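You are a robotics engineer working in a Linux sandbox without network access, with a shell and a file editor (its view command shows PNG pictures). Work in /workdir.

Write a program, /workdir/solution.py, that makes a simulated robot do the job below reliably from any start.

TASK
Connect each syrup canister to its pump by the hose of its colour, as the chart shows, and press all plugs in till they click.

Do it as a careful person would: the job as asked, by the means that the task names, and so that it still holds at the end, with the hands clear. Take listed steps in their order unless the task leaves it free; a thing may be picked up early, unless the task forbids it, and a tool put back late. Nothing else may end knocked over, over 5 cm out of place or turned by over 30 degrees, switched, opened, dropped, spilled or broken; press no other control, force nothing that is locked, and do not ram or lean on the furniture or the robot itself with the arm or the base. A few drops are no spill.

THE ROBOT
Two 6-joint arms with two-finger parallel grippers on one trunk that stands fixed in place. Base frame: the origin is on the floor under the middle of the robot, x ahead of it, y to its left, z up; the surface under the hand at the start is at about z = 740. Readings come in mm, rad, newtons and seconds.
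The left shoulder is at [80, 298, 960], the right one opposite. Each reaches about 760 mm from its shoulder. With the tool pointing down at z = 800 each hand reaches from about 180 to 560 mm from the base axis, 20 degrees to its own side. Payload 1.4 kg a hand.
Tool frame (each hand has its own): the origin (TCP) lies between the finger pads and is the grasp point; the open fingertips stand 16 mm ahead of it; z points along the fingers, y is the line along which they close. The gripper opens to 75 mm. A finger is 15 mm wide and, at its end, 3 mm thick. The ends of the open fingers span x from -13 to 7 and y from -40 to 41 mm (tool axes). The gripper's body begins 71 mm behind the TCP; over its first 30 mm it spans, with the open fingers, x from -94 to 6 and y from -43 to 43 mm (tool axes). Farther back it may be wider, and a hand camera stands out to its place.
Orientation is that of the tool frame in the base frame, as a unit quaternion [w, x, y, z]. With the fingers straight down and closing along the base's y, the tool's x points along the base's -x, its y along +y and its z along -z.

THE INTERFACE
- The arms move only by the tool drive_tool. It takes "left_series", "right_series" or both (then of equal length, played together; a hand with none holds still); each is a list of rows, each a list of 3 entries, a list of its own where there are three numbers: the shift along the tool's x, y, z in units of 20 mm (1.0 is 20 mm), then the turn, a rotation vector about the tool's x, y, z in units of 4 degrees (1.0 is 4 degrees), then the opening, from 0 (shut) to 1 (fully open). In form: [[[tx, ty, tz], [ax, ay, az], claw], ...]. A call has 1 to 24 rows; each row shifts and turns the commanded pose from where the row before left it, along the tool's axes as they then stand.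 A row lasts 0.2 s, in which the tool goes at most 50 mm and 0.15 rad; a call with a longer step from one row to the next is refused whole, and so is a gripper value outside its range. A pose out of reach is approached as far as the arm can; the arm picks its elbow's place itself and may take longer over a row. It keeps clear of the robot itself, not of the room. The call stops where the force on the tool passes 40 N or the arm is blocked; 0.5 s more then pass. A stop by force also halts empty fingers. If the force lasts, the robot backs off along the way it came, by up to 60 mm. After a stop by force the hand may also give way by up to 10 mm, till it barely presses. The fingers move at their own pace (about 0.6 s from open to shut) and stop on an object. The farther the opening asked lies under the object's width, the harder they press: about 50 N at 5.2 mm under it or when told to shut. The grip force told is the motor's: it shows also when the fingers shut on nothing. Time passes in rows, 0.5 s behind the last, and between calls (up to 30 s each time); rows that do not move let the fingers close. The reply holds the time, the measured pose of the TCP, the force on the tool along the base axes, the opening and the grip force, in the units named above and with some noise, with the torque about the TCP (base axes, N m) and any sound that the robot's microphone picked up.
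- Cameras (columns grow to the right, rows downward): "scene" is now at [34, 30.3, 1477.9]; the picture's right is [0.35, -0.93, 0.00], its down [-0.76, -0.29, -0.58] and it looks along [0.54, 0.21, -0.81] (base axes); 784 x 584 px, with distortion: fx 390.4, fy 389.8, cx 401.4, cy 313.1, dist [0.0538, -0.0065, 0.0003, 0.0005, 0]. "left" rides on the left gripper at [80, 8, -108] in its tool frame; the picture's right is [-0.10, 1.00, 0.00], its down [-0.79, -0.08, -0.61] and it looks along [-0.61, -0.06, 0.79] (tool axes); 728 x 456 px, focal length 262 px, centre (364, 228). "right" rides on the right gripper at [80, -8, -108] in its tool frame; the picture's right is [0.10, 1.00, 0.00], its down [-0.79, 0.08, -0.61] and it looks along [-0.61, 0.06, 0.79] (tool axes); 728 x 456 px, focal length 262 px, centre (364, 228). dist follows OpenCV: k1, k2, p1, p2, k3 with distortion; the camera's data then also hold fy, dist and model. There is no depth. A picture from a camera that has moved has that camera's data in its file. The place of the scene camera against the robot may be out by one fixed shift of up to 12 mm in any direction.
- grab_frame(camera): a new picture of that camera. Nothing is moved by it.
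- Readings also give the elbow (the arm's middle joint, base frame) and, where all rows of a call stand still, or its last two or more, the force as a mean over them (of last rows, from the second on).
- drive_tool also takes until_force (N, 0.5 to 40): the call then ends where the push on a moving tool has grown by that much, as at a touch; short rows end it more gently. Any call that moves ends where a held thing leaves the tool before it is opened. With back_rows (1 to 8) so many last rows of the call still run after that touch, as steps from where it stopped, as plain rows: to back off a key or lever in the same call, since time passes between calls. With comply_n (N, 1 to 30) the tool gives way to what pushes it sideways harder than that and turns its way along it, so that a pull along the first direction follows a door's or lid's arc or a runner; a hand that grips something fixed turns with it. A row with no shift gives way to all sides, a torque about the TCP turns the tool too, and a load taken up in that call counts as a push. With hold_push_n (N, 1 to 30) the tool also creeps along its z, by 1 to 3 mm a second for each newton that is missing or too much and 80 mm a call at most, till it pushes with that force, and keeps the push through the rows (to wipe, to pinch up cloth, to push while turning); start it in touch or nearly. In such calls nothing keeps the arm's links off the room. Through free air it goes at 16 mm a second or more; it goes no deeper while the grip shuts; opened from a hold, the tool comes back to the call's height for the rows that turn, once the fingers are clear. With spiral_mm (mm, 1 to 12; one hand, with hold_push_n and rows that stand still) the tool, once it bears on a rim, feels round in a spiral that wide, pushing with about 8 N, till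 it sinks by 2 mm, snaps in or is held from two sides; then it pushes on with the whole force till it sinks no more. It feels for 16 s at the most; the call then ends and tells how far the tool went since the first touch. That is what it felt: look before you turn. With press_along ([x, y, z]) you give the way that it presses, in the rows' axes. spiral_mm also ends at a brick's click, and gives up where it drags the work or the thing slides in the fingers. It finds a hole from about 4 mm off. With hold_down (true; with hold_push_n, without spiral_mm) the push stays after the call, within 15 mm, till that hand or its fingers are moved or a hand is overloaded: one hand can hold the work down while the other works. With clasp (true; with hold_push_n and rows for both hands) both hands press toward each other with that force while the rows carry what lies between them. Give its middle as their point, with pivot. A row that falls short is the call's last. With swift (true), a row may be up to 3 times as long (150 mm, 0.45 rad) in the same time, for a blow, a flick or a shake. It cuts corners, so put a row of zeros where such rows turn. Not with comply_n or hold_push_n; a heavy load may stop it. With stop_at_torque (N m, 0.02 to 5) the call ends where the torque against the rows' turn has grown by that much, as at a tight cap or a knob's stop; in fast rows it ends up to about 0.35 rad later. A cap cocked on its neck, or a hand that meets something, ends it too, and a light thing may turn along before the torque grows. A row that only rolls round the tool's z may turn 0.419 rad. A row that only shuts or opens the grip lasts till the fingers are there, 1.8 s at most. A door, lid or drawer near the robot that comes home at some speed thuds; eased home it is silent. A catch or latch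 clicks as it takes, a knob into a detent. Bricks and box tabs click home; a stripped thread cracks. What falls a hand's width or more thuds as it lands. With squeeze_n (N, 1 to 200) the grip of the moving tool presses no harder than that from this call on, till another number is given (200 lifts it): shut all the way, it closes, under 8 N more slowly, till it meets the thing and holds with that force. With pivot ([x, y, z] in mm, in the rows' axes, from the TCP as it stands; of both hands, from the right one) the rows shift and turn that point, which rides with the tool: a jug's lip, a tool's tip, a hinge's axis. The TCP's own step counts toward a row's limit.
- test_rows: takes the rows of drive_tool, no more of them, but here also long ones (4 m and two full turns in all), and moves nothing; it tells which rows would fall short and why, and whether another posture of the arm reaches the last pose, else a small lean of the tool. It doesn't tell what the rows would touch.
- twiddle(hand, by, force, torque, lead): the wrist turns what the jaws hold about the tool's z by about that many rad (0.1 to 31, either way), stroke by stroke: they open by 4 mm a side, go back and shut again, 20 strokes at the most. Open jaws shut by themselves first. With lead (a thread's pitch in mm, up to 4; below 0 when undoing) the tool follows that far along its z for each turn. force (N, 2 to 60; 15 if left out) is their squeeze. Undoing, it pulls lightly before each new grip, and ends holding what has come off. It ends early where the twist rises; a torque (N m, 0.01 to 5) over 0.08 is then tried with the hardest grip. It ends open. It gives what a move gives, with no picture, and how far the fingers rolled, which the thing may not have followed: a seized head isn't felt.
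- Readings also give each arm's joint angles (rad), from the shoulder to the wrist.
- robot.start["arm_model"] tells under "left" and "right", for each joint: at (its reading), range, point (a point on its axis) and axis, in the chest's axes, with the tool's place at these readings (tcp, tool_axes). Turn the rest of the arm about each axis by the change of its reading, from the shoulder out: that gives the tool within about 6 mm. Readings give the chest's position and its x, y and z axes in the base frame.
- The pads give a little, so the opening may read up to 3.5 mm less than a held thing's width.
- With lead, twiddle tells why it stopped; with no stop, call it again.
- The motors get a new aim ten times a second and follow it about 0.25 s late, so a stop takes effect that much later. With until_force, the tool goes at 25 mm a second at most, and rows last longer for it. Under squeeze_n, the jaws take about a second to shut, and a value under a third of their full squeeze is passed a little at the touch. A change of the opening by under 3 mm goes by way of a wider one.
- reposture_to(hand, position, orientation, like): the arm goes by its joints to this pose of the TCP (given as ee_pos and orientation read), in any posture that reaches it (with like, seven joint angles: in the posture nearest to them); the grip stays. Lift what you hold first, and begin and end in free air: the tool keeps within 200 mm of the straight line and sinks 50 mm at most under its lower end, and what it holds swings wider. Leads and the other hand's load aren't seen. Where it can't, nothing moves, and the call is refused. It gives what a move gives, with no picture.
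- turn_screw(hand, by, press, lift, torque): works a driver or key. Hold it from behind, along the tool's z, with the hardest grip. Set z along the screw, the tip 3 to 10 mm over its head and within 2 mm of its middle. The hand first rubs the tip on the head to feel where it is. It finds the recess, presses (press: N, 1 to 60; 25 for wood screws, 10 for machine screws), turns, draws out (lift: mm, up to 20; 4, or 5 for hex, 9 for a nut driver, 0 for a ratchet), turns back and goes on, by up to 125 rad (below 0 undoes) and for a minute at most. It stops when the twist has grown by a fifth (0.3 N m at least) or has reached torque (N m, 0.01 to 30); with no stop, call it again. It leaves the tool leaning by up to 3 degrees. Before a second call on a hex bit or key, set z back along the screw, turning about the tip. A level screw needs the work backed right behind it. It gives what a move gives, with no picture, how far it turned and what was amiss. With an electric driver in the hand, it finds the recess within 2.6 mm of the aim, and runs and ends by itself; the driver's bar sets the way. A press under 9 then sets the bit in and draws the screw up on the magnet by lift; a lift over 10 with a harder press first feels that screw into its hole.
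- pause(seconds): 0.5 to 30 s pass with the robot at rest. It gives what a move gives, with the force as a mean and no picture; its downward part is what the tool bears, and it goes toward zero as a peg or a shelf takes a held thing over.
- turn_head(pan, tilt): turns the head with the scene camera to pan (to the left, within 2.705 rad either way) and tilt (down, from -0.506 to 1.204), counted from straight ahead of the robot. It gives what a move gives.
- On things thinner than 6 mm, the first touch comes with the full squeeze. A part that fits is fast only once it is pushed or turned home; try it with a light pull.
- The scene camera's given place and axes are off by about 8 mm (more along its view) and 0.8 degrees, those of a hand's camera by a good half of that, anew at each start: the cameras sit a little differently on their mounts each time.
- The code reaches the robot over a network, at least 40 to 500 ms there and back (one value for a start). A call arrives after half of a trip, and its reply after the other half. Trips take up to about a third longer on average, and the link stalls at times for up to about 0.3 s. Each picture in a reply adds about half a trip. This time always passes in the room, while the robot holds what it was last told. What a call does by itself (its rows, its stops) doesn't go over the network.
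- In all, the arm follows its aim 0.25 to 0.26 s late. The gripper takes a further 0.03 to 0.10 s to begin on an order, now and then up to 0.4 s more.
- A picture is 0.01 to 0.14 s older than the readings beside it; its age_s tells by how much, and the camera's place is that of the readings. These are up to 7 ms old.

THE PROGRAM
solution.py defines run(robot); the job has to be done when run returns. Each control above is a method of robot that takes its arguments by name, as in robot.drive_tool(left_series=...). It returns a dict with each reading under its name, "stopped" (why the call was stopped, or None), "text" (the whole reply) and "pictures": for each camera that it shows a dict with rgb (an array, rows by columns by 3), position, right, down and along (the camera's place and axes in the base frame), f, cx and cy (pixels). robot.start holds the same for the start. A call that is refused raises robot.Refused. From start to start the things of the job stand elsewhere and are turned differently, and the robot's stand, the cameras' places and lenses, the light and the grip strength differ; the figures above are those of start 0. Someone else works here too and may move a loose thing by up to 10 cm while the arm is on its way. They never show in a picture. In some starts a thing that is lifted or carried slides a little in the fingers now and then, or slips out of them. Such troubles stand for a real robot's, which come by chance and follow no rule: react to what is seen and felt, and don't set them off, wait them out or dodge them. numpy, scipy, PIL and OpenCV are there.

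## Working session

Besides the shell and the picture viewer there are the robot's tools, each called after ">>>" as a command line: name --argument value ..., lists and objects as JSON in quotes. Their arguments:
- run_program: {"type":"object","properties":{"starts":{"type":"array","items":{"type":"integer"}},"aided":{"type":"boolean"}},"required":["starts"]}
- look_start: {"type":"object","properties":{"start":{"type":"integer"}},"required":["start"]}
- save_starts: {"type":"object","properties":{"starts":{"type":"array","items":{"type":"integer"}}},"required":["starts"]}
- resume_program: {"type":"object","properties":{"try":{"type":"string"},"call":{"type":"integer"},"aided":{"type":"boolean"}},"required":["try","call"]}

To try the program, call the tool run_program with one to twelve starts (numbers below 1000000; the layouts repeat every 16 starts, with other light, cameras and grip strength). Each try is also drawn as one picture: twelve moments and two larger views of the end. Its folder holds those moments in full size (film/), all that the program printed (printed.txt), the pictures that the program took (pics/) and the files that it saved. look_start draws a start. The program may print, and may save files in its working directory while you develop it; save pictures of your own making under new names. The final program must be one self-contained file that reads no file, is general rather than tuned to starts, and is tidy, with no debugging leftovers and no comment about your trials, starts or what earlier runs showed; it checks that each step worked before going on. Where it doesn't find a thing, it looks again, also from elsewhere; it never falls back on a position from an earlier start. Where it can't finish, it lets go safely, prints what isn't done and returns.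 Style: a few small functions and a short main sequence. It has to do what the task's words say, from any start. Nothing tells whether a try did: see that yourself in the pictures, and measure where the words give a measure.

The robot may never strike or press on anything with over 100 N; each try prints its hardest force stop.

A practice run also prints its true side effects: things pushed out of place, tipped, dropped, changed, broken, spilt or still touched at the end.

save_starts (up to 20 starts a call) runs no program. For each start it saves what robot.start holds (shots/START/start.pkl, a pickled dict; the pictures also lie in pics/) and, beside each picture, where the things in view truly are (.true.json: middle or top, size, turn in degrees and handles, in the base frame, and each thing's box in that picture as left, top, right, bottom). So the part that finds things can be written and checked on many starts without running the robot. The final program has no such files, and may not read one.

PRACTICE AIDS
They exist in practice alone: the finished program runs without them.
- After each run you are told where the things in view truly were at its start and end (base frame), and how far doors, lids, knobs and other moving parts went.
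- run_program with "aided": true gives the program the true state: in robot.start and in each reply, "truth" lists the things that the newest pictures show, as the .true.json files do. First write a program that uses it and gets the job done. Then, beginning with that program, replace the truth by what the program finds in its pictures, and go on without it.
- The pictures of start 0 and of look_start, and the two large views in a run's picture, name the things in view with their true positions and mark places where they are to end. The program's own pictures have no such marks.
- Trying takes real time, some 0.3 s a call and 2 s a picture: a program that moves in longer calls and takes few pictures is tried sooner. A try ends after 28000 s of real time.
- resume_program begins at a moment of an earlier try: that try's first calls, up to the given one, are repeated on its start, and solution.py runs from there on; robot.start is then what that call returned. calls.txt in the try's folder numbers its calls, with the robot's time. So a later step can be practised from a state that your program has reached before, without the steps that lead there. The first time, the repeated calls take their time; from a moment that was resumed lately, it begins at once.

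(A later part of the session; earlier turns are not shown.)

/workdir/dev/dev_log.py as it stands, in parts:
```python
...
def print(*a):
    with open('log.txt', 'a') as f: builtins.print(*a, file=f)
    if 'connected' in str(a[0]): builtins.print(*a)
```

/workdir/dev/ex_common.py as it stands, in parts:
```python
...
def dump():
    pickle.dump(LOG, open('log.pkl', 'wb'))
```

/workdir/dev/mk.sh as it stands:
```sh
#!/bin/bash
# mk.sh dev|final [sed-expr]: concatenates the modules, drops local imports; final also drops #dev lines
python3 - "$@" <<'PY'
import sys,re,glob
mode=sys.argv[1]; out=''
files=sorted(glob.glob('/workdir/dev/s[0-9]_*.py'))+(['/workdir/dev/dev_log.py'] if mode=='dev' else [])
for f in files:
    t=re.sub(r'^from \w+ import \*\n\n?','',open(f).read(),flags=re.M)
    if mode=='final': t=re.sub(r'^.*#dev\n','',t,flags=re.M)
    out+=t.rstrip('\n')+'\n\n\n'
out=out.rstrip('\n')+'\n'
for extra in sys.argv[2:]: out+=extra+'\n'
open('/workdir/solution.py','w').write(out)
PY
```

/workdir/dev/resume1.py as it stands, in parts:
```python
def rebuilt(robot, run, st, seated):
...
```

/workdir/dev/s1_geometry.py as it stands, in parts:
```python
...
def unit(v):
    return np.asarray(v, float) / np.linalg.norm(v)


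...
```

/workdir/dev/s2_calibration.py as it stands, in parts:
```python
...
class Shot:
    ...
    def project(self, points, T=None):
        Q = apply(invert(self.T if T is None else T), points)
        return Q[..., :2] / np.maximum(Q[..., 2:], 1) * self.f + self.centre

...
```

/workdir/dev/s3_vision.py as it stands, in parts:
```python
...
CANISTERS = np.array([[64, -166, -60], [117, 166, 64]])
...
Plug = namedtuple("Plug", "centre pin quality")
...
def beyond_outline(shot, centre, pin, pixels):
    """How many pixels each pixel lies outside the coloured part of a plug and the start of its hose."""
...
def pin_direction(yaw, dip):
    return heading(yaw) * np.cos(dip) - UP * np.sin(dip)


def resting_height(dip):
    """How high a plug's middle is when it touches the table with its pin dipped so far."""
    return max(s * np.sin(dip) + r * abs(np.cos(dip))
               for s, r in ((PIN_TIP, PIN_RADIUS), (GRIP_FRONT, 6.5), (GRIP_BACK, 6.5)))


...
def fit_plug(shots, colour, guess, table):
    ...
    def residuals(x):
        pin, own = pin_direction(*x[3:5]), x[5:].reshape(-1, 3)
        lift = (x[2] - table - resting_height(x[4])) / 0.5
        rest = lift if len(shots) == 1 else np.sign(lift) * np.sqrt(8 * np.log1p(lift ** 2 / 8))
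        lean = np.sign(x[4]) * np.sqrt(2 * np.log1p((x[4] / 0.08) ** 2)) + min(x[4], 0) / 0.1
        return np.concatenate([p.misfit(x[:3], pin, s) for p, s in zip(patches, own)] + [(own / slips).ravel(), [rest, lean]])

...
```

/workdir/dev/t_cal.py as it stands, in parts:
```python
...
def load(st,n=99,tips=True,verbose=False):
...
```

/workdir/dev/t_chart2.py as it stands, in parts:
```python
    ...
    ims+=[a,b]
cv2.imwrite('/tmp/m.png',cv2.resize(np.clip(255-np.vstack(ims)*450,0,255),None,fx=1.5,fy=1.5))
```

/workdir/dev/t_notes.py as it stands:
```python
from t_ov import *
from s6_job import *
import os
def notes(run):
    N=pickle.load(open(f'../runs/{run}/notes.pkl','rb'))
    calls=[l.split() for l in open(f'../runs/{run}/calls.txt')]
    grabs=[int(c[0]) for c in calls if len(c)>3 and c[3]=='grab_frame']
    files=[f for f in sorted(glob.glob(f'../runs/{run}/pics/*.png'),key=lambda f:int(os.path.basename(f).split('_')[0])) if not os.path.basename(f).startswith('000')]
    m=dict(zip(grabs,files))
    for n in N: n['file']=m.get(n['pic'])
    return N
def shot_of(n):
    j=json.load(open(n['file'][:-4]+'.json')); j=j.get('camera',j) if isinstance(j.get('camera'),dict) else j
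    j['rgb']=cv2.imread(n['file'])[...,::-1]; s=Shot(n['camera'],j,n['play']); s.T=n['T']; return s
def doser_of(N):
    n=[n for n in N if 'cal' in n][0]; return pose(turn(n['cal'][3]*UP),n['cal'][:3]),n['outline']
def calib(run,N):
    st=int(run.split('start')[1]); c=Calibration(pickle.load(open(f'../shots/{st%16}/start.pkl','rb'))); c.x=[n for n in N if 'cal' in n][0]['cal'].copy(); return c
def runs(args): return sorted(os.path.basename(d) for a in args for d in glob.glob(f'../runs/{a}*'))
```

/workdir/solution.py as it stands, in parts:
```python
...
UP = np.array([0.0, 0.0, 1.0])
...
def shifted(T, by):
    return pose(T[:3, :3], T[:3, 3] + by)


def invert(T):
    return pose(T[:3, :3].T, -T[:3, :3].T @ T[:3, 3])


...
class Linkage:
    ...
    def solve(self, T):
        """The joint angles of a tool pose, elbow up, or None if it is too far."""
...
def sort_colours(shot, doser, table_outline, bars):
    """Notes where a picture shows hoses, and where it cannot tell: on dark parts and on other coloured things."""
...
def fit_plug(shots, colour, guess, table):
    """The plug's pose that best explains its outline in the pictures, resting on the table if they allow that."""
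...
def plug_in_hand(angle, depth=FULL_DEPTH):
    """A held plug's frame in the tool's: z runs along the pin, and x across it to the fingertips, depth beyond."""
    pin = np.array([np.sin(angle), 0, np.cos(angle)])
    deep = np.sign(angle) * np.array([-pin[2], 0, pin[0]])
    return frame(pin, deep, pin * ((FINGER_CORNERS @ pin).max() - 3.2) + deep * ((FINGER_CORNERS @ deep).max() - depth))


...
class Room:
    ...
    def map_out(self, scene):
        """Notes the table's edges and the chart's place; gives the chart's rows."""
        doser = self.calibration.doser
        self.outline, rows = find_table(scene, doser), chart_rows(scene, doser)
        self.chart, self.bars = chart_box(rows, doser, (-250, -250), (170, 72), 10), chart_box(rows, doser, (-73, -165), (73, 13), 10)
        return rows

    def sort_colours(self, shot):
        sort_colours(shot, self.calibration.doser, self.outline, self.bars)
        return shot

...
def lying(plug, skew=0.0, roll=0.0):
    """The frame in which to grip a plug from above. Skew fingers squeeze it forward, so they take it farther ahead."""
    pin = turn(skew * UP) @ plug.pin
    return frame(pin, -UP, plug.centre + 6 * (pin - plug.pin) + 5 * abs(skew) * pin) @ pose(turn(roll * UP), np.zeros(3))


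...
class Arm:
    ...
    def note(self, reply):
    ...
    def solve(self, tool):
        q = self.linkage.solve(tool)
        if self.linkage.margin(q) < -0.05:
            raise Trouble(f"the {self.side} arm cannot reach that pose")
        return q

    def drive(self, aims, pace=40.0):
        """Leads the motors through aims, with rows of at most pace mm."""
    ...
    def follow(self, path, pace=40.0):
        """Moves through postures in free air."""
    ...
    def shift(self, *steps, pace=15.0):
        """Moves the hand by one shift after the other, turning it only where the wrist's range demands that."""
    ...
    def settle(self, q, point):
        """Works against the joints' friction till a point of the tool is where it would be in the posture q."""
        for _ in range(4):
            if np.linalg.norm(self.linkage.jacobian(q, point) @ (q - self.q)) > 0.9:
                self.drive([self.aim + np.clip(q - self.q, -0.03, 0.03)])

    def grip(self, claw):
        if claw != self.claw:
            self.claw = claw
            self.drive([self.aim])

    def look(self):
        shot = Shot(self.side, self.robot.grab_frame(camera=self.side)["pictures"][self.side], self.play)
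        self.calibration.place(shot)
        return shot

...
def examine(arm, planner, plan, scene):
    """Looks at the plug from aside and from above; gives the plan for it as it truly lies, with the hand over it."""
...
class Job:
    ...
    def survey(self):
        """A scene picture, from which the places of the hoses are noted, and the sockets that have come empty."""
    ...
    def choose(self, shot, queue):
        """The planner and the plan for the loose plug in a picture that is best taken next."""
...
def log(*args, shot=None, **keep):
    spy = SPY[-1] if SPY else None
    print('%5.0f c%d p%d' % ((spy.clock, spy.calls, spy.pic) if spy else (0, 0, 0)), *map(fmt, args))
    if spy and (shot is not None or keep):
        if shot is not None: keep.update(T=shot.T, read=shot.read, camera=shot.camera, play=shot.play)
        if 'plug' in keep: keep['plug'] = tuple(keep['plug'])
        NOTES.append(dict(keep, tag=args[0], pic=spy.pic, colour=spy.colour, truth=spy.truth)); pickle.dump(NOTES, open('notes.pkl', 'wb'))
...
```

```bash
cd /workdir/dev; sed -i '/^def run(robot):/,$d' resume1.py; cat > ex8.py <<'E'
def run(robot):
    job = rebuilt(robot, '019_start0', 0, {4: 'green', 8: 'green', 2: 'yellow', 6: 'yellow', 3: 'purple', 11: 'purple', 1: 'red', 9: 'red', 5: 'blue', 10: 'blue'})
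    job.room.map_out(job.scene())
    arm, room = job.arms['left'], job.room
    scene = job.survey(); job.robot.colour = job.colour = 'orange'
    planner, plan = job.choose(scene, [(0, 'orange')])
    plan = examine(arm, planner, plan, scene)
    plug = plan.plug
    def state(tag):
        arm.look(); log(tag, arm.opening, arm.reply['left_grip_force'])
    for name, angle, depth, ahead, squeeze in [('usual', 55, 5.7, 0, 200), ('soft', 55, 5.7, 0, 5), ('shallow', 55, 3.5, 0, 200), ('ahead', 55, 5.7, 4, 200), ('steep', 75, 5.7, 0, 200), ('usual', 55, 5.7, 0, 200)]:
        above = room.sort_colours(arm.look())
        plug = fit_plug([above], 'orange', plug, job.calibration.table)
        place = lying(plug._replace(centre=plug.centre + ahead * plug.pin))
        held = plug_in_hand(np.radians(angle), depth)
        tool, middle = place @ invert(held), held[:3, 3]
        near, low = (arm.solve(shifted(tool, height * UP)) for height in (9, -1.5))
        arm.claw = 22
        arm.follow([arm.solve(shifted(tool, 30 * UP)), near], 15)
        arm.settle(near, middle)
        arm.drive([arm.aim + low - near], 6)
        log('VARIANT', name, plug, (arm.tool @ held)[:3, 3] - place[:3, 3]); state('down')
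        for claw in (15, 0):
            arm.claw = claw
            arm.note(job.robot.drive_tool(left_series=[[[0, 0, 0], [0, 0, 0], claw / 75]], squeeze_n=squeeze)); state('claw')
        if squeeze < 200:
            for s in (15, 200):
                arm.note(job.robot.drive_tool(left_series=[[[0, 0, 0], [0, 0, 0], 0]] * 3, squeeze_n=s)); state('squeeze')
        else:
            arm.note(job.robot.drive_tool(left_series=[[[0, 0, 0], [0, 0, 0], 0]] * 3, squeeze_n=5)); state('eased')
            arm.note(job.robot.drive_tool(left_series=[[[0, 0, 0], [0, 0, 0], 0]] * 3, squeeze_n=200)); state('again')
        arm.grip(24); state('open')
        arm.shift(45 * UP)
E
./mk.sh dev; cat resume1.py ex8.py >> ../solution.py
```

```text
(no output)
```

>>> resume_program --try "019_start0" --call 517 --aided true

```text
start 0: the program ran to its end; ended at 1074 s after 119 calls; force stops 0; side effects: none; picture: runs/021_start0/film.png
truly, at the start (base frame, mm): yellow hose middle [405.0, 582.0, 743.0]; yellow hose plug middle [261.0, 550.0, 746.0], turned -93.0 degrees; yellow hose plug middle [546.0, 537.0, 746.0], turned -93.0 degrees; orange hose middle [529.0, -92.0, 745.0]; orange hose plug middle [384.0, -68.0, 747.0], turned -83.0 degrees; orange hose plug middle [666.0, -37.0, 746.0], turned -83.0 degrees; green hose middle [416.0, -13.0, 743.0]; green hose plug middle [269.0, 8.0, 746.0], turned -83.0 degrees; green hose plug middle [552.0, 44.0, 746.0], turned -83.0 degrees; red hose middle [393.0, 648.0, 743.0]; red hose plug middle [254.0, 599.0, 746.0], turned -86.0 degrees; red hose plug middle [538.0, 619.0, 746.0], turned -86.0 degrees; blue hose middle [400.0, 432.0, 743.0]; blue hose plug middle [273.0, 356.0, 746.0], turned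 -74.0 degrees; purple hose middle [441.0, -100.0, 743.0]; purple hose plug middle [294.0, -82.0, 746.0], turned -82.0 degrees
truly, at the end (base frame, mm): yellow hose middle [483.0, 311.0, 887.0]; yellow hose plug middle [495.0, 360.0, 873.0], turned -160.0 degrees; orange hose middle [412.0, -116.0, 747.0]; orange hose plug middle [558.0, -119.0, 749.0], turned -122.0 degrees; orange hose plug middle [277.0, -103.0, 747.0], turned -46.0 degrees; green hose middle [490.0, 187.0, 877.0]; red hose middle [475.0, 246.0, 892.0]; blue hose middle [476.0, 139.0, 880.0]; blue hose plug middle [405.0, 80.0, 808.0], turned -57.0 degrees; purple hose middle [486.0, 139.0, 886.0]; black drip valve middle [330.0, -805.0, 754.0], turned -90.0 degrees
```

```bash
cd /workdir; grep -v candidate runs/021_start0/log.txt | sed 's/truth left \[([^)]*), /T /' | awk '/^ *T /{t=$0; next} {print $0, t; t=""}' | sed 's/  */ /g' | cut -c1-200
```

```text
 980 c4 p4 survey {4: 'green', 8: 'green', 2: 'yellow', 6: 'yellow', 3: 'purple', 11: 'purple', 1: 'red', 9: 'red', 5: 'blue', 10: 'blue'} set() 
 992 c7 p7 side view Plug([269.6 -81.3 742.4] yaw -150 dip 1 q 0.84) Plug([269.1 -81.4 742.5] yaw -149 dip 2 q 0.86) T ([273.0, -79.0, 747.0], -57.0, 90)]
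 992 c7 p7 revised Plan(direct left a55 cost 0.3 g 0.3 open 22 roll 0 s 0.0 goal [406. 354.] dir -1) 
 995 c9 p9 top view Plug([268. -81.3 742.9] yaw -149 dip 4 q 0.84) T ([273.0, -79.0, 747.0], -57.0, 90)]
 995 c9 p9 revised Plan(direct left a55 cost 0.1 g 0.1 open 22 roll 0 s 0.0 goal [406. 354.] dir -1) 
 1001 c16 p10 VARIANT usual Plug([267.2 -81.8 742.3] yaw -150 dip 0 q 0.86) [ 1.32 -0.51 2.86] T ([273.0, -79.0, 747.0], -57.0, 90)]
 1001 c17 p17 down 21.6 0.0 T ([277.0, -81.0, 749.0], -60.0, 101)]
 1002 c19 p19 claw 15.5 0.0 T ([276.0, -80.0, 749.0], -58.0, 102)]
 1003 c21 p21 claw 12.0 49.9 T ([275.0, -79.0, 749.0], -63.0, 101)]
 1004 c23 p23 eased 12.5 7.9 T ([275.0, -80.0, 749.0], -63.0, 101)]
 1006 c25 p25 again 11.8 49.7 T ([275.0, -80.0, 749.0], -63.0, 101)]
 1007 c27 p27 open 24.1 0.0 T ([278.0, -81.0, 750.0], -62.0, 103)]
 1014 c34 p29 VARIANT soft Plug([269.8 -85.5 742.3] yaw -147 dip 0 q 0.84) [ 0.24 -0.59 1.39] T ([276.0, -82.0, 747.0], -55.0, 90)]
 1014 c35 p35 down 21.7 0.1 T ([277.0, -82.0, 750.0], -59.0, 104)]
 1015 c37 p37 claw 15.8 0.3 T ([277.0, -84.0, 750.0], -56.0, 104)]
 1016 c39 p39 claw 12.3 26.4 T ([276.0, -85.0, 750.0], -61.0, 105)]
 1017 c41 p41 squeeze 12.4 13.7 T ([276.0, -85.0, 750.0], -61.0, 105)]
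 1018 c43 p43 squeeze 11.9 49.5 T ([276.0, -85.0, 750.0], -61.0, 105)]
 1020 c45 p45 open 24.1 0.3 T ([279.0, -86.0, 750.0], -57.0, 106)]
 1027 c53 p47 VARIANT shallow Plug([270. -90.8 742.3] yaw -144 dip 0 q 0.84) [ 0.43 -0.95 -0.33] T ([277.0, -88.0, 747.0], -51.0, 90)]
 1027 c54 p54 down 21.6 0.0 T ([274.0, -88.0, 750.0], -55.0, 102)]
 1028 c56 p56 claw 14.9 0.1 T ([276.0, -90.0, 750.0], -51.0, 103)]
 1029 c58 p58 claw 12.0 49.8 T ([275.0, -90.0, 749.0], -58.0, 102)]
 1031 c60 p60 eased 12.5 8.0 T ([275.0, -90.0, 749.0], -58.0, 102)]
 1032 c62 p62 again 12.1 49.9 T ([275.0, -90.0, 749.0], -58.0, 102)]
 1033 c64 p64 open 23.8 0.0 T ([278.0, -90.0, 750.0], -57.0, 104)]
 1040 c71 p66 VARIANT ahead Plug([269.9 -94.7 742.3] yaw -143 dip -0 q 0.82) [-0.01 -0.58 1.64] T ([276.0, -92.0, 747.0], -51.0, 90)]
 1040 c72 p72 down 22.3 0.1 T ([274.0, -91.0, 750.0], -56.0, 105)]
 1041 c74 p74 claw 15.2 0.0 T ([274.0, -95.0, 750.0], -51.0, 104)]
 1042 c76 p76 claw 12.2 49.9 T ([273.0, -95.0, 750.0], -56.0, 105)]
 1044 c78 p78 eased 12.7 8.5 T ([273.0, -95.0, 750.0], -56.0, 105)]
 1045 c80 p80 again 11.9 50.1 T ([273.0, -95.0, 750.0], -56.0, 105)]
 1046 c82 p82 open 24.0 0.0 T ([276.0, -98.0, 750.0], -51.0, 106)]
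 1054 c90 p84 VARIANT steep Plug([ 268. -102.7 742.3] yaw -139 dip 0 q 0.85) [ 1.79 -1.37 1.53] T ([275.0, -99.0, 747.0], -46.0, 90)]
 1054 c91 p91 down 22.3 0.0 T ([275.0, -99.0, 747.0], -46.0, 90)]
 1055 c93 p93 claw 15.5 0.0 T ([275.0, -100.0, 747.0], -47.0, 90)]
 1056 c95 p95 claw 12.0 49.9 T ([275.0, -100.0, 747.0], -47.0, 90)]
 1058 c97 p97 eased 12.7 7.9 T ([275.0, -100.0, 747.0], -47.0, 90)]
 1059 c99 p99 again 12.2 49.9 T ([275.0, -100.0, 747.0], -47.0, 90)]
 1060 c101 p101 open 24.0 0.1 T ([274.0, -100.0, 747.0], -47.0, 90)]
 1066 c107 p103 VARIANT usual Plug([ 269.6 -103.1 742.5] yaw -139 dip 1 q 0.88) [ 1.22 -0.04 0.36] T ([274.0, -100.0, 747.0], -47.0, 90)]
 1066 c108 p108 down 21.8 0.1 T ([277.0, -97.0, 750.0], -54.0, 106)]
 1067 c110 p110 claw 15.0 0.3 T ([278.0, -101.0, 750.0], -48.0, 105)]
 1068 c112 p112 claw 12.1 49.2 T ([278.0, -101.0, 750.0], -53.0, 105)]
 1070 c114 p114 eased 12.4 8.3 T ([278.0, -100.0, 750.0], -53.0, 105)]
 1071 c116 p116 again 12.2 50.2 T ([278.0, -100.0, 751.0], -54.0, 105)]
 1072 c118 p118 open 23.8 0.0 T ([279.0, -101.0, 751.0], -51.0, 106)]
```

```bash
cd /workdir/dev; cat > t_entry.py <<'E'
from t_notes import *
import re
rows=[]
for run in runs(sys.argv[1:]):
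    txt=open(f'../runs/{run}/printed.txt').read().split('\n')
    N=notes(run)
    for n in N:
        if n['tag']!='hover': continue
        L=[l for l in txt if ' p%d '%n['pic'] in l]
        vec=lambda s:[float(v) for v in s.split()]
        seq=[]
        for l in L:
            if ' probe ' in l: seq.append(('probe',vec(re.findall(r'\[([^\]]*)\]',l)[1]),vec(re.findall(r'\[([^\]]*)\]',l)[0])))
            elif ' press ' in l: seq.append(('press',vec(re.findall(r'\[([^\]]*)\]',l)[0]),l.endswith('True')))
            elif ' regrip ' in l: seq.append(('regrip',))
        if not seq: continue
        last=max(i for i,s in enumerate(seq) if s[0]=='probe'); k=sum(s[0]=='probe' for s in seq)
        ok=any('SEATED' in l for l in L)
        P=n['tool']@n['held']
        t=min([t for t in n['truth'] or [] if t['name']==n['colour']+' hose plug' and np.linalg.norm(np.array(t['centre'])-P[:3,3])<45],key=lambda t:np.linalg.norm(np.array(t['centre'])-P[:3,3]),default={'tilt':-1})
        slides=[np.array(seq[i+1][1])-np.array(seq[i][2]+[0]) for i in range(last) if seq[i][0]=='probe']
        out=float([l for l in L if ' hover ' in l][0].split()[-1])
        rows.append((k,ok,*seq[last+1][1],t['tilt'],out,sum(s[0]=='regrip' for s in seq),len(seq)-last-1,run,n['pic'],np.round(np.mean(slides,0),1) if slides else ''))
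E=np.array([r[2:4] for r in rows if r[1]]); print(len(rows),len(E),E.mean(0),E.std(0),np.percentile(E,[1,5,25,75,95,99],axis=0).T)
for r in sorted(rows,key=lambda r:r[2]):
    if r[0]>3 or not r[1] or abs(r[2]-1.5)>3.5 or r[7] or abs(r[6])>3.5: print('probes %d ok %d entry %.1f %.1f %.1f tilt %d out %.1f regrips %d presses %d'%r[:9],*r[9:])
E
python3 t_entry.py 014 015 016 018 019
```

```text
Traceback (most recent call last):
  File "/workdir/dev/t_entry.py", line 6, in <module>
    N=notes(run)
  File "/workdir/dev/t_notes.py", line 5, in notes
    N=pickle.load(open(f'../runs/{run}/notes.pkl','rb'))
                  ~~~~^^^^^^^^^^^^^^^^^^^^^^^^^^^^^^^^^
FileNotFoundError: [Errno 2] No such file or directory: '../runs/018_start13/notes.pkl'
```

```bash
cd /workdir/dev; python3 t_entry.py 014 015 016 019
```

```text
246 227 [1.88 0.01] [2.07 1.13] [[-4.78 -1.52  0.78  2.95  4.74  8.37]
 [-2.32 -1.98 -0.84  0.84  1.8   2.45]]
probes 15 ok 0 entry -25.5 -13.0 30.8 tilt 8 out 11.2 regrips 0 presses 2 019_start0 356 [2.1 0.4 0.9]
probes 9 ok 0 entry -8.9 -2.0 11.2 tilt 24 out 6.0 regrips 2 presses 20 019_start2 867 [2.3 0.7 1.2]
probes 6 ok 0 entry -7.3 0.6 5.8 tilt 29 out -1.2 regrips 1 presses 7 019_start0 250 [1.6 1.3 3.1]
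probes 14 ok 1 entry -6.7 -1.2 7.5 tilt -1 out 8.5 regrips 0 presses 4 016_start14 330 [ 1.9 -1.   1.6]
probes 11 ok 1 entry -5.5 1.6 5.2 tilt 11 out 2.8 regrips 0 presses 7 016_start4 371 [ 1.1 -1.   1.5]
probes 5 ok 1 entry -5.0 0.8 4.9 tilt 11 out 1.8 regrips 0 presses 6 016_start6 248 [ 2.5 -0.3  0.9]
probes 4 ok 1 entry -4.1 -0.5 6.9 tilt -1 out -1.0 regrips 1 presses 9 016_start9 148 [1.  1.6 2. ]
probes 16 ok 1 entry -3.4 0.6 3.2 tilt 20 out 0.2 regrips 0 presses 11 014_start8 143 [ 0.8 -0.6  2.1]
probes 16 ok 0 entry -3.3 1.0 0.5 tilt -1 out 3.0 regrips 0 presses 1 014_start5 133 [ 1.7 -1.3  0.5]
probes 16 ok 0 entry -3.0 -2.7 0.6 tilt 22 out 1.2 regrips 0 presses 1 016_start6 499 [ 4.  -1.3  0.1]
probes 5 ok 1 entry -2.8 -0.1 8.3 tilt 1 out 1.0 regrips 0 presses 3 016_start11 190 [ 0.4 -1.7  2. ]
probes 7 ok 1 entry -2.7 -2.3 8.1 tilt -1 out 0.5 regrips 0 presses 3 019_start15 203 [-0.3 -1.3  1.1]
probes 4 ok 1 entry -2.2 0.8 6.5 tilt 6 out 1.0 regrips 0 presses 5 014_start7 242 [ 1.9 -0.4  1. ]
probes 3 ok 1 entry -2.2 -0.4 7.4 tilt -1 out 1.0 regrips 0 presses 3 016_start11 332 [ 0.6 -1.3  1.9]
probes 4 ok 1 entry -2.2 -2.1 7.3 tilt -1 out -0.2 regrips 0 presses 4 016_start14 229 [1.7 0.  1.6]
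probes 6 ok 1 entry -1.8 -0.2 8.0 tilt -1 out 0.5 regrips 0 presses 4 014_start3 282 [ 2.5 -0.6  1.8]
probes 1 ok 0 entry -0.7 -1.8 8.1 tilt 36 out 0.0 regrips 0 presses 5 019_start2 680 
probes 16 ok 0 entry -0.0 -3.3 1.3 tilt 13 out 6.5 regrips 0 presses 1 014_start7 456 [ 1.8 -0.6  1.5]
probes 16 ok 0 entry 0.0 2.7 -1.1 tilt -1 out 5.8 regrips 0 presses 1 014_start5 382 [ 1.  -1.6 -1.1]
probes 1 ok 1 entry 0.0 0.4 9.8 tilt 2 out 5.8 regrips 0 presses 4 014_start8 362 
probes 1 ok 1 entry 0.0 -0.9 7.7 tilt 6 out 0.5 regrips 1 presses 11 016_start11 291 
probes 2 ok 0 entry 0.3 -0.9 6.9 tilt 0 out -0.5 regrips 0 presses 13 014_start5 201 [ 2.4 -1.6  0.8]
probes 16 ok 0 entry 0.3 -3.7 -0.2 tilt 15 out 5.0 regrips 0 presses 1 014_start10 125 [ 3.1 -0.9 -0.3]
probes 1 ok 1 entry 0.3 0.8 7.4 tilt 2 out 0.5 regrips 1 presses 8 019_start6 260 
probes 2 ok 1 entry 0.4 -0.8 7.6 tilt 1 out 0.2 regrips 1 presses 8 019_start15 364 [2.8 0.9 1.6]
probes 1 ok 1 entry 0.4 -1.1 7.1 tilt 1 out 5.2 regrips 0 presses 2 014_start7 279 
probes 1 ok 1 entry 0.4 0.0 7.6 tilt 11 out 1.0 regrips 1 presses 8 019_start1 253 
probes 3 ok 1 entry 0.5 -2.3 5.5 tilt 1 out -1.0 regrips 2 presses 18 019_start13 244 [ 2.7 -0.7 -0.8]
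probes 1 ok 1 entry 0.6 0.2 7.0 tilt 11 out -0.5 regrips 1 presses 8 019_start0 134 
probes 2 ok 1 entry 0.9 -2.4 7.2 tilt 0 out 0.0 regrips 1 presses 8 016_start14 168 [1.8 1.6 2.2]
probes 1 ok 0 entry 1.1 -2.2 3.5 tilt 5 out 0.8 regrips 1 presses 8 016_start11 395 
probes 3 ok 0 entry 1.3 -0.2 2.3 tilt 27 out -1.0 regrips 0 presses 3 019_start2 717 [4.2 1.5 1. ]
probes 1 ok 1 entry 1.4 1.0 7.2 tilt 1 out 3.8 regrips 0 presses 2 019_start0 225 
probes 6 ok 1 entry 1.5 1.8 2.6 tilt 4 out 9.8 regrips 0 presses 3 014_start10 407 [ 3.2 -1.2  1.4]
probes 16 ok 0 entry 1.5 0.1 -0.3 tilt 1 out -6.8 regrips 0 presses 1 019_start2 345 [ 6.   2.8 -2.1]
probes 1 ok 1 entry 1.6 -1.5 6.4 tilt 3 out 4.8 regrips 0 presses 2 014_start8 338 
probes 1 ok 1 entry 1.6 -2.5 6.7 tilt 2 out -0.8 regrips 1 presses 8 019_start13 338 
probes 1 ok 1 entry 1.6 0.6 7.0 tilt 2 out -0.5 regrips 1 presses 8 019_start0 475 
probes 16 ok 0 entry 1.7 2.0 -8.2 tilt 15 out 0.0 regrips 0 presses 1 019_start2 532 [ 1.5 -2.6 -8.8]
probes 1 ok 1 entry 1.7 0.6 7.1 tilt 4 out 4.8 regrips 0 presses 4 016_start9 545 
probes 9 ok 1 entry 1.8 -0.5 4.5 tilt 2 out 1.8 regrips 0 presses 4 014_start7 58 [ 1.5 -0.9  1.1]
probes 1 ok 1 entry 1.8 -0.4 7.7 tilt 1 out 4.0 regrips 0 presses 2 019_start15 338 
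probes 5 ok 1 entry 1.9 2.3 7.1 tilt 2 out 1.2 regrips 0 presses 3 014_start5 49 [-0.4  1.1  0.7]
probes 1 ok 1 entry 2.2 -2.1 7.9 tilt 3 out 4.0 regrips 0 presses 2 019_start15 67 
probes 1 ok 1 entry 2.3 1.6 7.0 tilt 1 out 5.2 regrips 0 presses 2 014_start7 135 
probes 1 ok 1 entry 2.5 0.0 7.2 tilt 4 out 7.8 regrips 0 presses 3 014_start3 184 
probes 7 ok 1 entry 2.9 1.4 7.3 tilt 1 out 1.0 regrips 0 presses 3 016_start13 272 [0.5 2.7 0.2]
probes 4 ok 1 entry 3.5 0.1 5.6 tilt -1 out 1.2 regrips 0 presses 3 019_start1 290 [ 1.5 -0.5 -0.9]
probes 1 ok 0 entry 3.7 -0.2 4.0 tilt 59 out -2.5 regrips 1 presses 8 016_start6 569 
probes 5 ok 1 entry 3.8 -0.3 6.4 tilt -1 out -1.2 regrips 0 presses 4 014_start7 359 [ 0.   1.1 -0. ]
probes 9 ok 1 entry 4.0 0.4 7.3 tilt 2 out 1.2 regrips 0 presses 3 014_start8 96 [1.1 0.3 0.8]
probes 6 ok 1 entry 4.4 0.9 5.5 tilt 4 out 1.2 regrips 0 presses 3 014_start12 55 [ 2.4  1.5 -0.2]
probes 9 ok 1 entry 4.5 0.8 4.0 tilt 11 out 0.2 regrips 0 presses 11 014_start7 157 [ 1.4  1.8 -0.1]
probes 1 ok 0 entry 4.5 1.7 3.0 tilt 27 out 2.0 regrips 0 presses 3 019_start2 755 
probes 1 ok 1 entry 4.8 -0.8 3.5 tilt 15 out 6.0 regrips 1 presses 14 019_start0 635 
probes 1 ok 1 entry 4.8 -2.0 5.8 tilt 4 out -2.5 regrips 1 presses 13 019_start6 416 
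probes 1 ok 1 entry 5.1 -0.3 4.5 tilt 8 out -1.2 regrips 1 presses 9 019_start15 90 
probes 1 ok 1 entry 5.2 -0.7 6.6 tilt 4 out 0.0 regrips 0 presses 3 014_start8 288 
probes 7 ok 1 entry 5.2 1.8 6.2 tilt 1 out -0.5 regrips 0 presses 3 016_start13 637 [ 1.9  2.9 -0.5]
probes 12 ok 1 entry 5.8 -1.0 6.5 tilt 7 out -0.5 regrips 0 presses 6 019_start15 273 [3.4 0.8 1.1]
probes 1 ok 1 entry 5.9 0.6 3.4 tilt 13 out 0.0 regrips 1 presses 9 016_start9 265 
probes 16 ok 0 entry 6.3 2.3 1.4 tilt 14 out 7.2 regrips 0 presses 1 019_start2 603 [ 0.8 -1.9  1.2]
probes 11 ok 1 entry 6.8 0.9 5.6 tilt 3 out -0.5 regrips 0 presses 3 016_start13 140 [ 3.9  1.7 -0.6]
probes 8 ok 0 entry 7.7 1.6 6.0 tilt 5 out 5.8 regrips 1 presses 13 019_start2 958 [1.7 0.1 1. ]
probes 12 ok 1 entry 8.9 2.5 5.8 tilt 6 out -1.5 regrips 0 presses 5 016_start14 81 [ 2.1  1.3 -0.1]
probes 7 ok 1 entry 9.5 -1.8 2.4 tilt 16 out 0.0 regrips 1 presses 14 019_start0 565 [ 4.5 -1.7 -0.1]
probes 13 ok 1 entry 9.7 2.3 4.3 tilt 14 out 5.0 regrips 2 presses 16 019_start2 784 [3.5 2.9 0.6]
probes 1 ok 0 entry 10.5 0.2 2.4 tilt 17 out 1.8 regrips 0 presses 5 019_start0 533 
```

```bash
cd /workdir/dev; cat > t_dip.py <<'E'
from t_notes import *
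import s3_vision,re
# the two-view fits before each grasp, against the true dip
cases=[]
for run in runs(sys.argv[1:]):
    N=notes(run); D,out=doser_of(N); side=top=None
    n0=[n for n in N if 'cal' in n][0]
    for i,n in enumerate(N):
        if n['tag']=='side view': side=n
        if n['tag']=='top view' and (i+1==len(N) or N[i+1]['tag']!='top view'):
            tr=[t for t in n['truth'] or [] if t['name']==n['colour']+' hose plug' and np.linalg.norm(np.array(t['centre'])-n['plug'][0])<45]
            if tr: cases.append((run,side,n,D,out,90-tr[0]['tilt']))
pickle.dump(cases,open('/tmp/cases.pkl','wb'))
for run,side,n,D,out,dip in cases:
    p=Plug(*n['plug']); fit=-np.degrees(np.arcsin(p.pin[2]))
    a,b=[unit(np.cross(p.pin,m['T'][:3,3]-p.centre)) for m in (side,n)]
    par=np.linalg.norm(np.cross(a,b))
    if abs(fit-dip)>5.5 or p.quality<0.78: print(run,side['pic'],n['pic'],n['colour'],'true',dip,'fit %.0f err %.0f q %.2f side q %.2f parallax %.2f'%(fit,fit-dip,p.quality,side['plug'][2],par), 'lift %.1f'%(p.centre[2]-D[2,3]+60-resting_height(np.radians(fit))))
print(len(cases))
E
python3 t_dip.py 014 015 016 019
```

```text
014_start10 434 436 yellow true 41 fit 31 err -10 q 0.90 side q 0.86 parallax 0.00 lift 25.1
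014_start12 128 130 yellow true 56 fit 62 err 6 q 0.86 side q 0.85 parallax 0.24 lift 0.2
014_start5 232 234 blue true 19 fit 5 err -14 q 0.31 side q 0.92 parallax 0.40 lift -0.4
014_start5 465 469 blue true 21 fit 27 err 6 q 0.93 side q 0.89 parallax 0.24 lift -0.3
014_start7 146 148 blue true 53 fit 63 err 10 q 0.85 side q 0.85 parallax 0.12 lift 0.2
014_start7 290 292 red true 44 fit 34 err -10 q 0.87 side q 0.85 parallax 0.15 lift -0.3
014_start7 444 448 orange true 34 fit 36 err 2 q 0.75 side q 0.71 parallax 0.14 lift -0.6
014_start8 134 136 blue true 57 fit 41 err -16 q 0.64 side q 0.80 parallax 0.05 lift 0.2
016_start11 125 127 yellow true 55 fit 61 err 6 q 0.87 side q 0.85 parallax 0.10 lift 0.1
016_start11 449 453 green true -57 fit -8 err 49 q 0.42 side q 0.54 parallax 0.73 lift 7.8
016_start11 459 463 green true -41 fit -34 err 7 q 0.83 side q 0.56 parallax 0.95 lift 12.7
016_start13 319 321 green true -9 fit -3 err 6 q 0.88 side q 0.87 parallax 0.69 lift -0.8
016_start4 220 228 green true 43 fit 37 err -6 q 0.87 side q 0.80 parallax 0.25 lift 0.1
016_start4 353 355 orange true 40 fit 42 err 2 q 0.34 side q 0.44 parallax 0.31 lift 0.6
016_start4 360 364 orange true 40 fit 38 err -2 q 0.73 side q 0.59 parallax 0.76 lift -0.1
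016_start6 210 213 blue true 59 fit 57 err -2 q 0.76 side q 0.86 parallax 0.80 lift 0.5
019_start0 126 128 yellow true 51 fit 39 err -12 q 0.78 side q 0.80 parallax 0.54 lift 0.0
019_start0 237 239 orange true 57 fit 31 err -26 q 0.77 side q 0.78 parallax 0.62 lift 4.5
019_start1 171 173 blue true 56 fit -2 err -58 q 0.42 side q 0.31 parallax 0.84 lift 12.1
019_start1 238 241 orange true 47 fit 35 err -12 q 0.71 side q 0.85 parallax 0.75 lift 0.0
019_start15 78 80 red true 51 fit 59 err 8 q 0.86 side q 0.86 parallax 0.06 lift -0.4
019_start15 261 263 blue true 51 fit 58 err 7 q 0.88 side q 0.86 parallax 0.03 lift -0.5
019_start2 75 80 blue true 59 fit 58 err -1 q 0.50 side q 0.74 parallax 0.97 lift 0.3
019_start2 406 408 red true 9 fit 22 err 13 q 0.79 side q 0.79 parallax 0.61 lift 0.0
019_start2 665 667 red true -12 fit -2 err 10 q 0.83 side q 0.87 parallax 0.69 lift -0.2
019_start2 700 702 red true 0 fit -0 err -0 q 0.70 side q 0.79 parallax 0.55 lift -7.0
019_start2 707 709 red true -13 fit -3 err 10 q 0.83 side q 0.84 parallax 0.48 lift 0.3
019_start2 741 743 red true -13 fit -4 err 9 q 0.86 side q 0.86 parallax 0.46 lift 0.3
261
```

```bash
cd /workdir/dev; cat > t_dip2.py <<'E'
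from t_notes import *
import s3_vision,re
cases=pickle.load(open('/tmp/cases.pkl','rb'))
ims=[]
for run,side,n,D,out,dip in cases:
    p=Plug(*n['plug']); fit=-np.degrees(np.arcsin(p.pin[2]))
    if (abs(fit-dip)>5.5 or p.quality<0.78) and p.quality>0.6:
        shots=[shot_of(m) for m in (side,n)]
        for s in shots: sort_colours(s,D,out,CANISTERS)
        table=D[2,3]-60; yaw=np.arctan2(p.pin[1],p.pin[0]); res=[]
        for d in (-0.23,0,0.4,0.7,1.0):
            g=Plug(np.r_[p.centre[:2],table+resting_height(d)],pin_direction(yaw,d),0)
            f=fit_plug(shots,n['colour'],g,table); res.append('%4.0f %.2f'%(-np.degrees(np.arcsin(f.pin[2])),f.quality))
        print(run,n['pic'],'true',dip,'fit %.0f %.2f |'%(fit,p.quality),' | '.join(res))
        if abs(fit-dip)>9 and p.quality<0.8:
            for s in shots:
                c=s.project(p.centre).astype(int); im=np.pad(s.rgb,((60,60),(60,60),(0,0)))[c[1]+10:c[1]+110,c[0]+10:c[0]+110]
                im=np.ascontiguousarray(cv2.resize(im,None,fx=3,fy=3,interpolation=cv2.INTER_CUBIC)[...,::-1])
                g=np.stack(np.meshgrid(np.arange(300),np.arange(300)),-1).reshape(-1,2)/3+c-50
                o=abs(beyond_outline(s,p.centre,p.pin,g)).reshape(300,300)<0.17; im[o]=(255,0,255)
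                cv2.putText(im,f'{run[4:]} {n["pic"]}',(3,15),0,.5,(0,0,0),1); ims.append(im)
ims+=[ims[0]*0]*(-len(ims)%4)
cv2.imwrite('/tmp/m.png',np.vstack([np.hstack(ims[i:i+4]) for i in range(0,len(ims),4)]))
E
python3 t_dip2.py
```

```text
014_start10 436 true 41 fit 31 0.90 |   -0 -0.02 |   -1 -0.19 |    0 -0.26 |   43 0.49 |   40 0.50
014_start12 130 true 56 fit 62 0.86 |   62 0.87 |   62 0.89 |   61 0.87 |   63 0.85 |   62 0.85
014_start5 469 true 21 fit 27 0.93 |   25 0.92 |   27 0.93 |   26 0.93 |   26 0.92 |   27 0.92
014_start7 148 true 53 fit 63 0.85 |   62 0.86 |   66 0.89 |   65 0.85 |   62 0.84 |   63 0.85
014_start7 292 true 44 fit 34 0.87 |   35 0.86 |   36 0.88 |   34 0.87 |   34 0.87 |   33 0.87
014_start7 448 true 34 fit 36 0.75 |   36 0.77 |   37 0.80 |   36 0.78 |   34 0.75 |   35 0.76
014_start8 136 true 57 fit 41 0.64 |   -2 0.51 |   -2 0.51 |   42 0.66 |   42 0.62 |   44 0.64
016_start11 127 true 55 fit 61 0.87 |   61 0.91 |   57 0.92 |   59 0.89 |   60 0.87 |   60 0.87
016_start11 463 true -41 fit -34 0.83 |  -11 0.58 |  -12 0.57 |  -10 0.55 |   -9 0.55 |   81 0.29
016_start13 321 true -9 fit -3 0.88 |   -2 0.87 |   -2 0.87 |   -2 0.87 |   -2 0.86 |   43 0.46
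016_start4 228 true 43 fit 37 0.87 |   34 0.86 |   35 0.86 |   38 0.86 |   37 0.87 |   37 0.87
016_start4 364 true 40 fit 38 0.73 |   36 0.71 |   38 0.76 |   38 0.74 |   38 0.74 |   39 0.73
016_start6 213 true 59 fit 57 0.76 |   -3 0.01 |   -2 -0.01 |   58 0.78 |   58 0.79 |   57 0.74
019_start0 128 true 51 fit 39 0.78 |   42 0.80 |   42 0.83 |   42 0.81 |   40 0.79 |   41 0.78
019_start0 239 true 57 fit 31 0.77 |   30 0.75 |   30 0.77 |   30 0.76 |   31 0.75 |   31 0.75
019_start1 241 true 47 fit 35 0.71 |   34 0.71 |   33 0.70 |   33 0.70 |   33 0.70 |   34 0.70
019_start15 80 true 51 fit 59 0.86 |   57 0.90 |   53 0.90 |   57 0.90 |   56 0.88 |   57 0.88
019_start15 263 true 51 fit 58 0.88 |   57 0.88 |   52 0.90 |   55 0.87 |   57 0.87 |   56 0.86
019_start2 408 true 9 fit 22 0.79 |   22 0.78 |   22 0.79 |   22 0.79 |   23 0.77 |   26 0.72
019_start2 667 true -12 fit -2 0.83 |   -2 0.83 |   -2 0.83 |   -2 0.84 |   -2 0.83 |   25 0.46
019_start2 702 true 0 fit -0 0.70 |   -1 0.64 |   -0 0.67 |   -1 0.67 |    0 0.65 |   34 0.12
019_start2 709 true -13 fit -3 0.83 |   -2 0.81 |   -2 0.82 |   -2 0.80 |    0 0.81 |   -2 0.82
019_start2 743 true -13 fit -4 0.86 |   -2 0.83 |    0 0.82 |    0 0.81 |    1 0.80 |    1 0.83
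```

View /tmp/m.png

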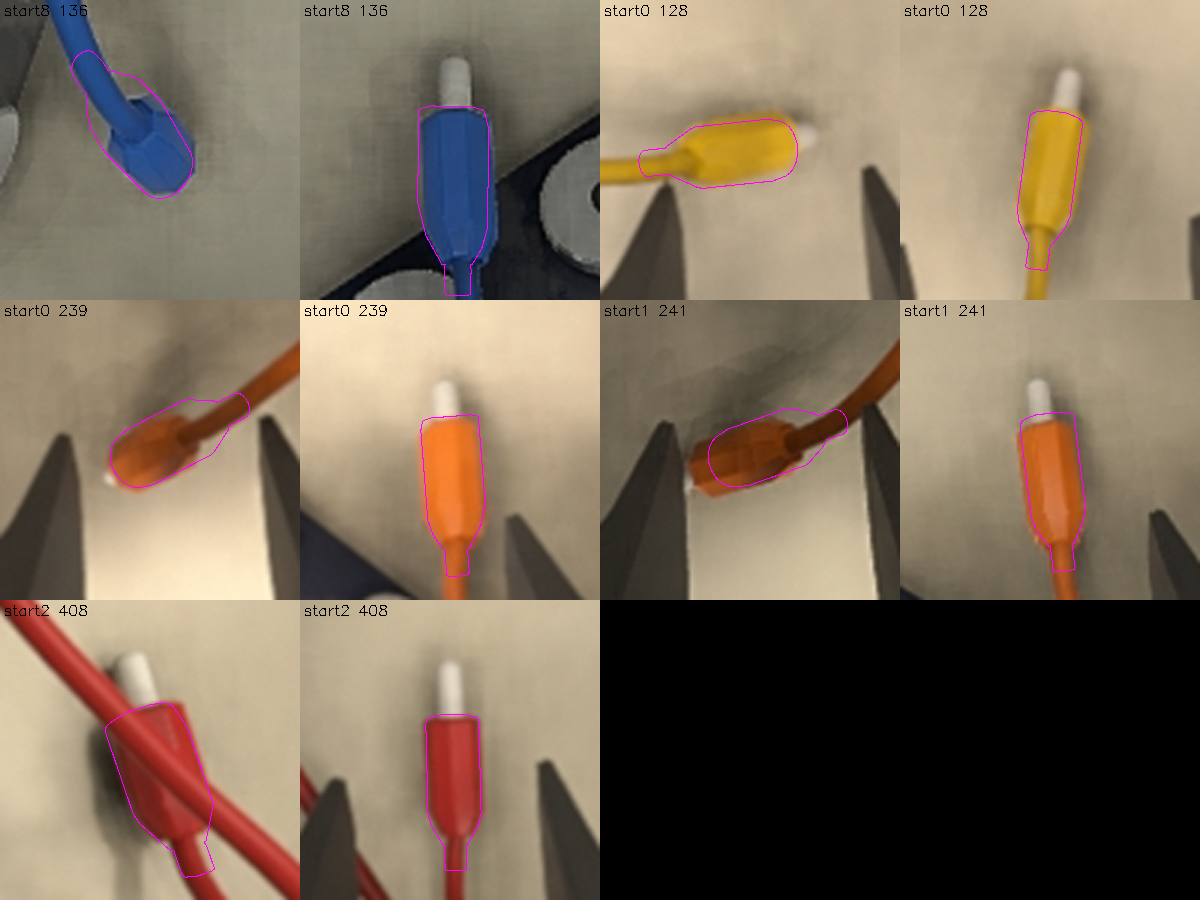

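```bash
cd /workdir/dev; cat > t_dip3.py <<'E'
from t_notes import *
import s3_vision,re,inspect
cases=pickle.load(open('/tmp/cases.pkl','rb'))
src=inspect.getsource(s3_vision.fit_plug)
variants={}
for name,expr in dict(now=None,free="np.sign(x[4]) * np.sqrt(2 * np.log1p((x[4] / 0.08) ** 2))",none="0*x[4]").items():
    g=dict(vars(s3_vision)); exec(src if expr is None else re.sub(r'lean = .*','lean = '+expr,src),g); variants[name]=g['fit_plug']
rows=[]
for k,(run,side,n,D,out,dip) in enumerate(cases):
    p=Plug(*n['plug'])
    if dip<3 and p.quality>0.6 and (dip<-3 or k%2==0):
        shots=[shot_of(m) for m in (side,n)]
        for s in shots: sort_colours(s,D,out,CANISTERS)
        r=[dip]
        for f in variants.values():
            q=f(shots,n['colour'],p,D[2,3]-60); r+=[-np.degrees(np.arcsin(q.pin[2]))]
        rows.append(r)
        if dip<-3 or min(r[1:])<-3: print(run,n['pic'],np.round(r,1))
R=np.array([r for r in rows if r[0]>=-3]); E=R[:,1:]-R[:,:1]; print(len(R),E.mean(0),E.std(0),E.min(0),E.max(0))
E
python3 t_dip3.py
```

```text
014_start7 207 [ 0.  -1.5 -2.2 -3.1]
015_start0 54 [ 0.  -1.4 -2.4 -3.3]
016_start11 258 [ 0.  -0.9 -1.6 -3. ]
016_start11 463 [-41.   -5.2 -38.4 -38.6]
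016_start13 321 [-9.  -2.3 -4.8 -6.9]
016_start4 176 [ 0.  -3.1 -5.9 -7.5]
016_start4 256 [ 0.  -1.  -1.8 -5.7]
016_start4 419 [ 0.  -1.7 -3.2 -4.2]
019_start0 54 [ 0.  -1.2 -1.9 -3.7]
019_start2 667 [-12.   -2.1  -6.9 -11. ]
019_start2 709 [-13.   -2.1 -11.3 -13.6]
019_start2 743 [-13.   -2.2 -12.6 -15.1]
63 [0.46 0.21 0.44] [1.42 1.78 2.93] [-3.1  -5.86 -7.47] [3.4  3.4  6.56]
```

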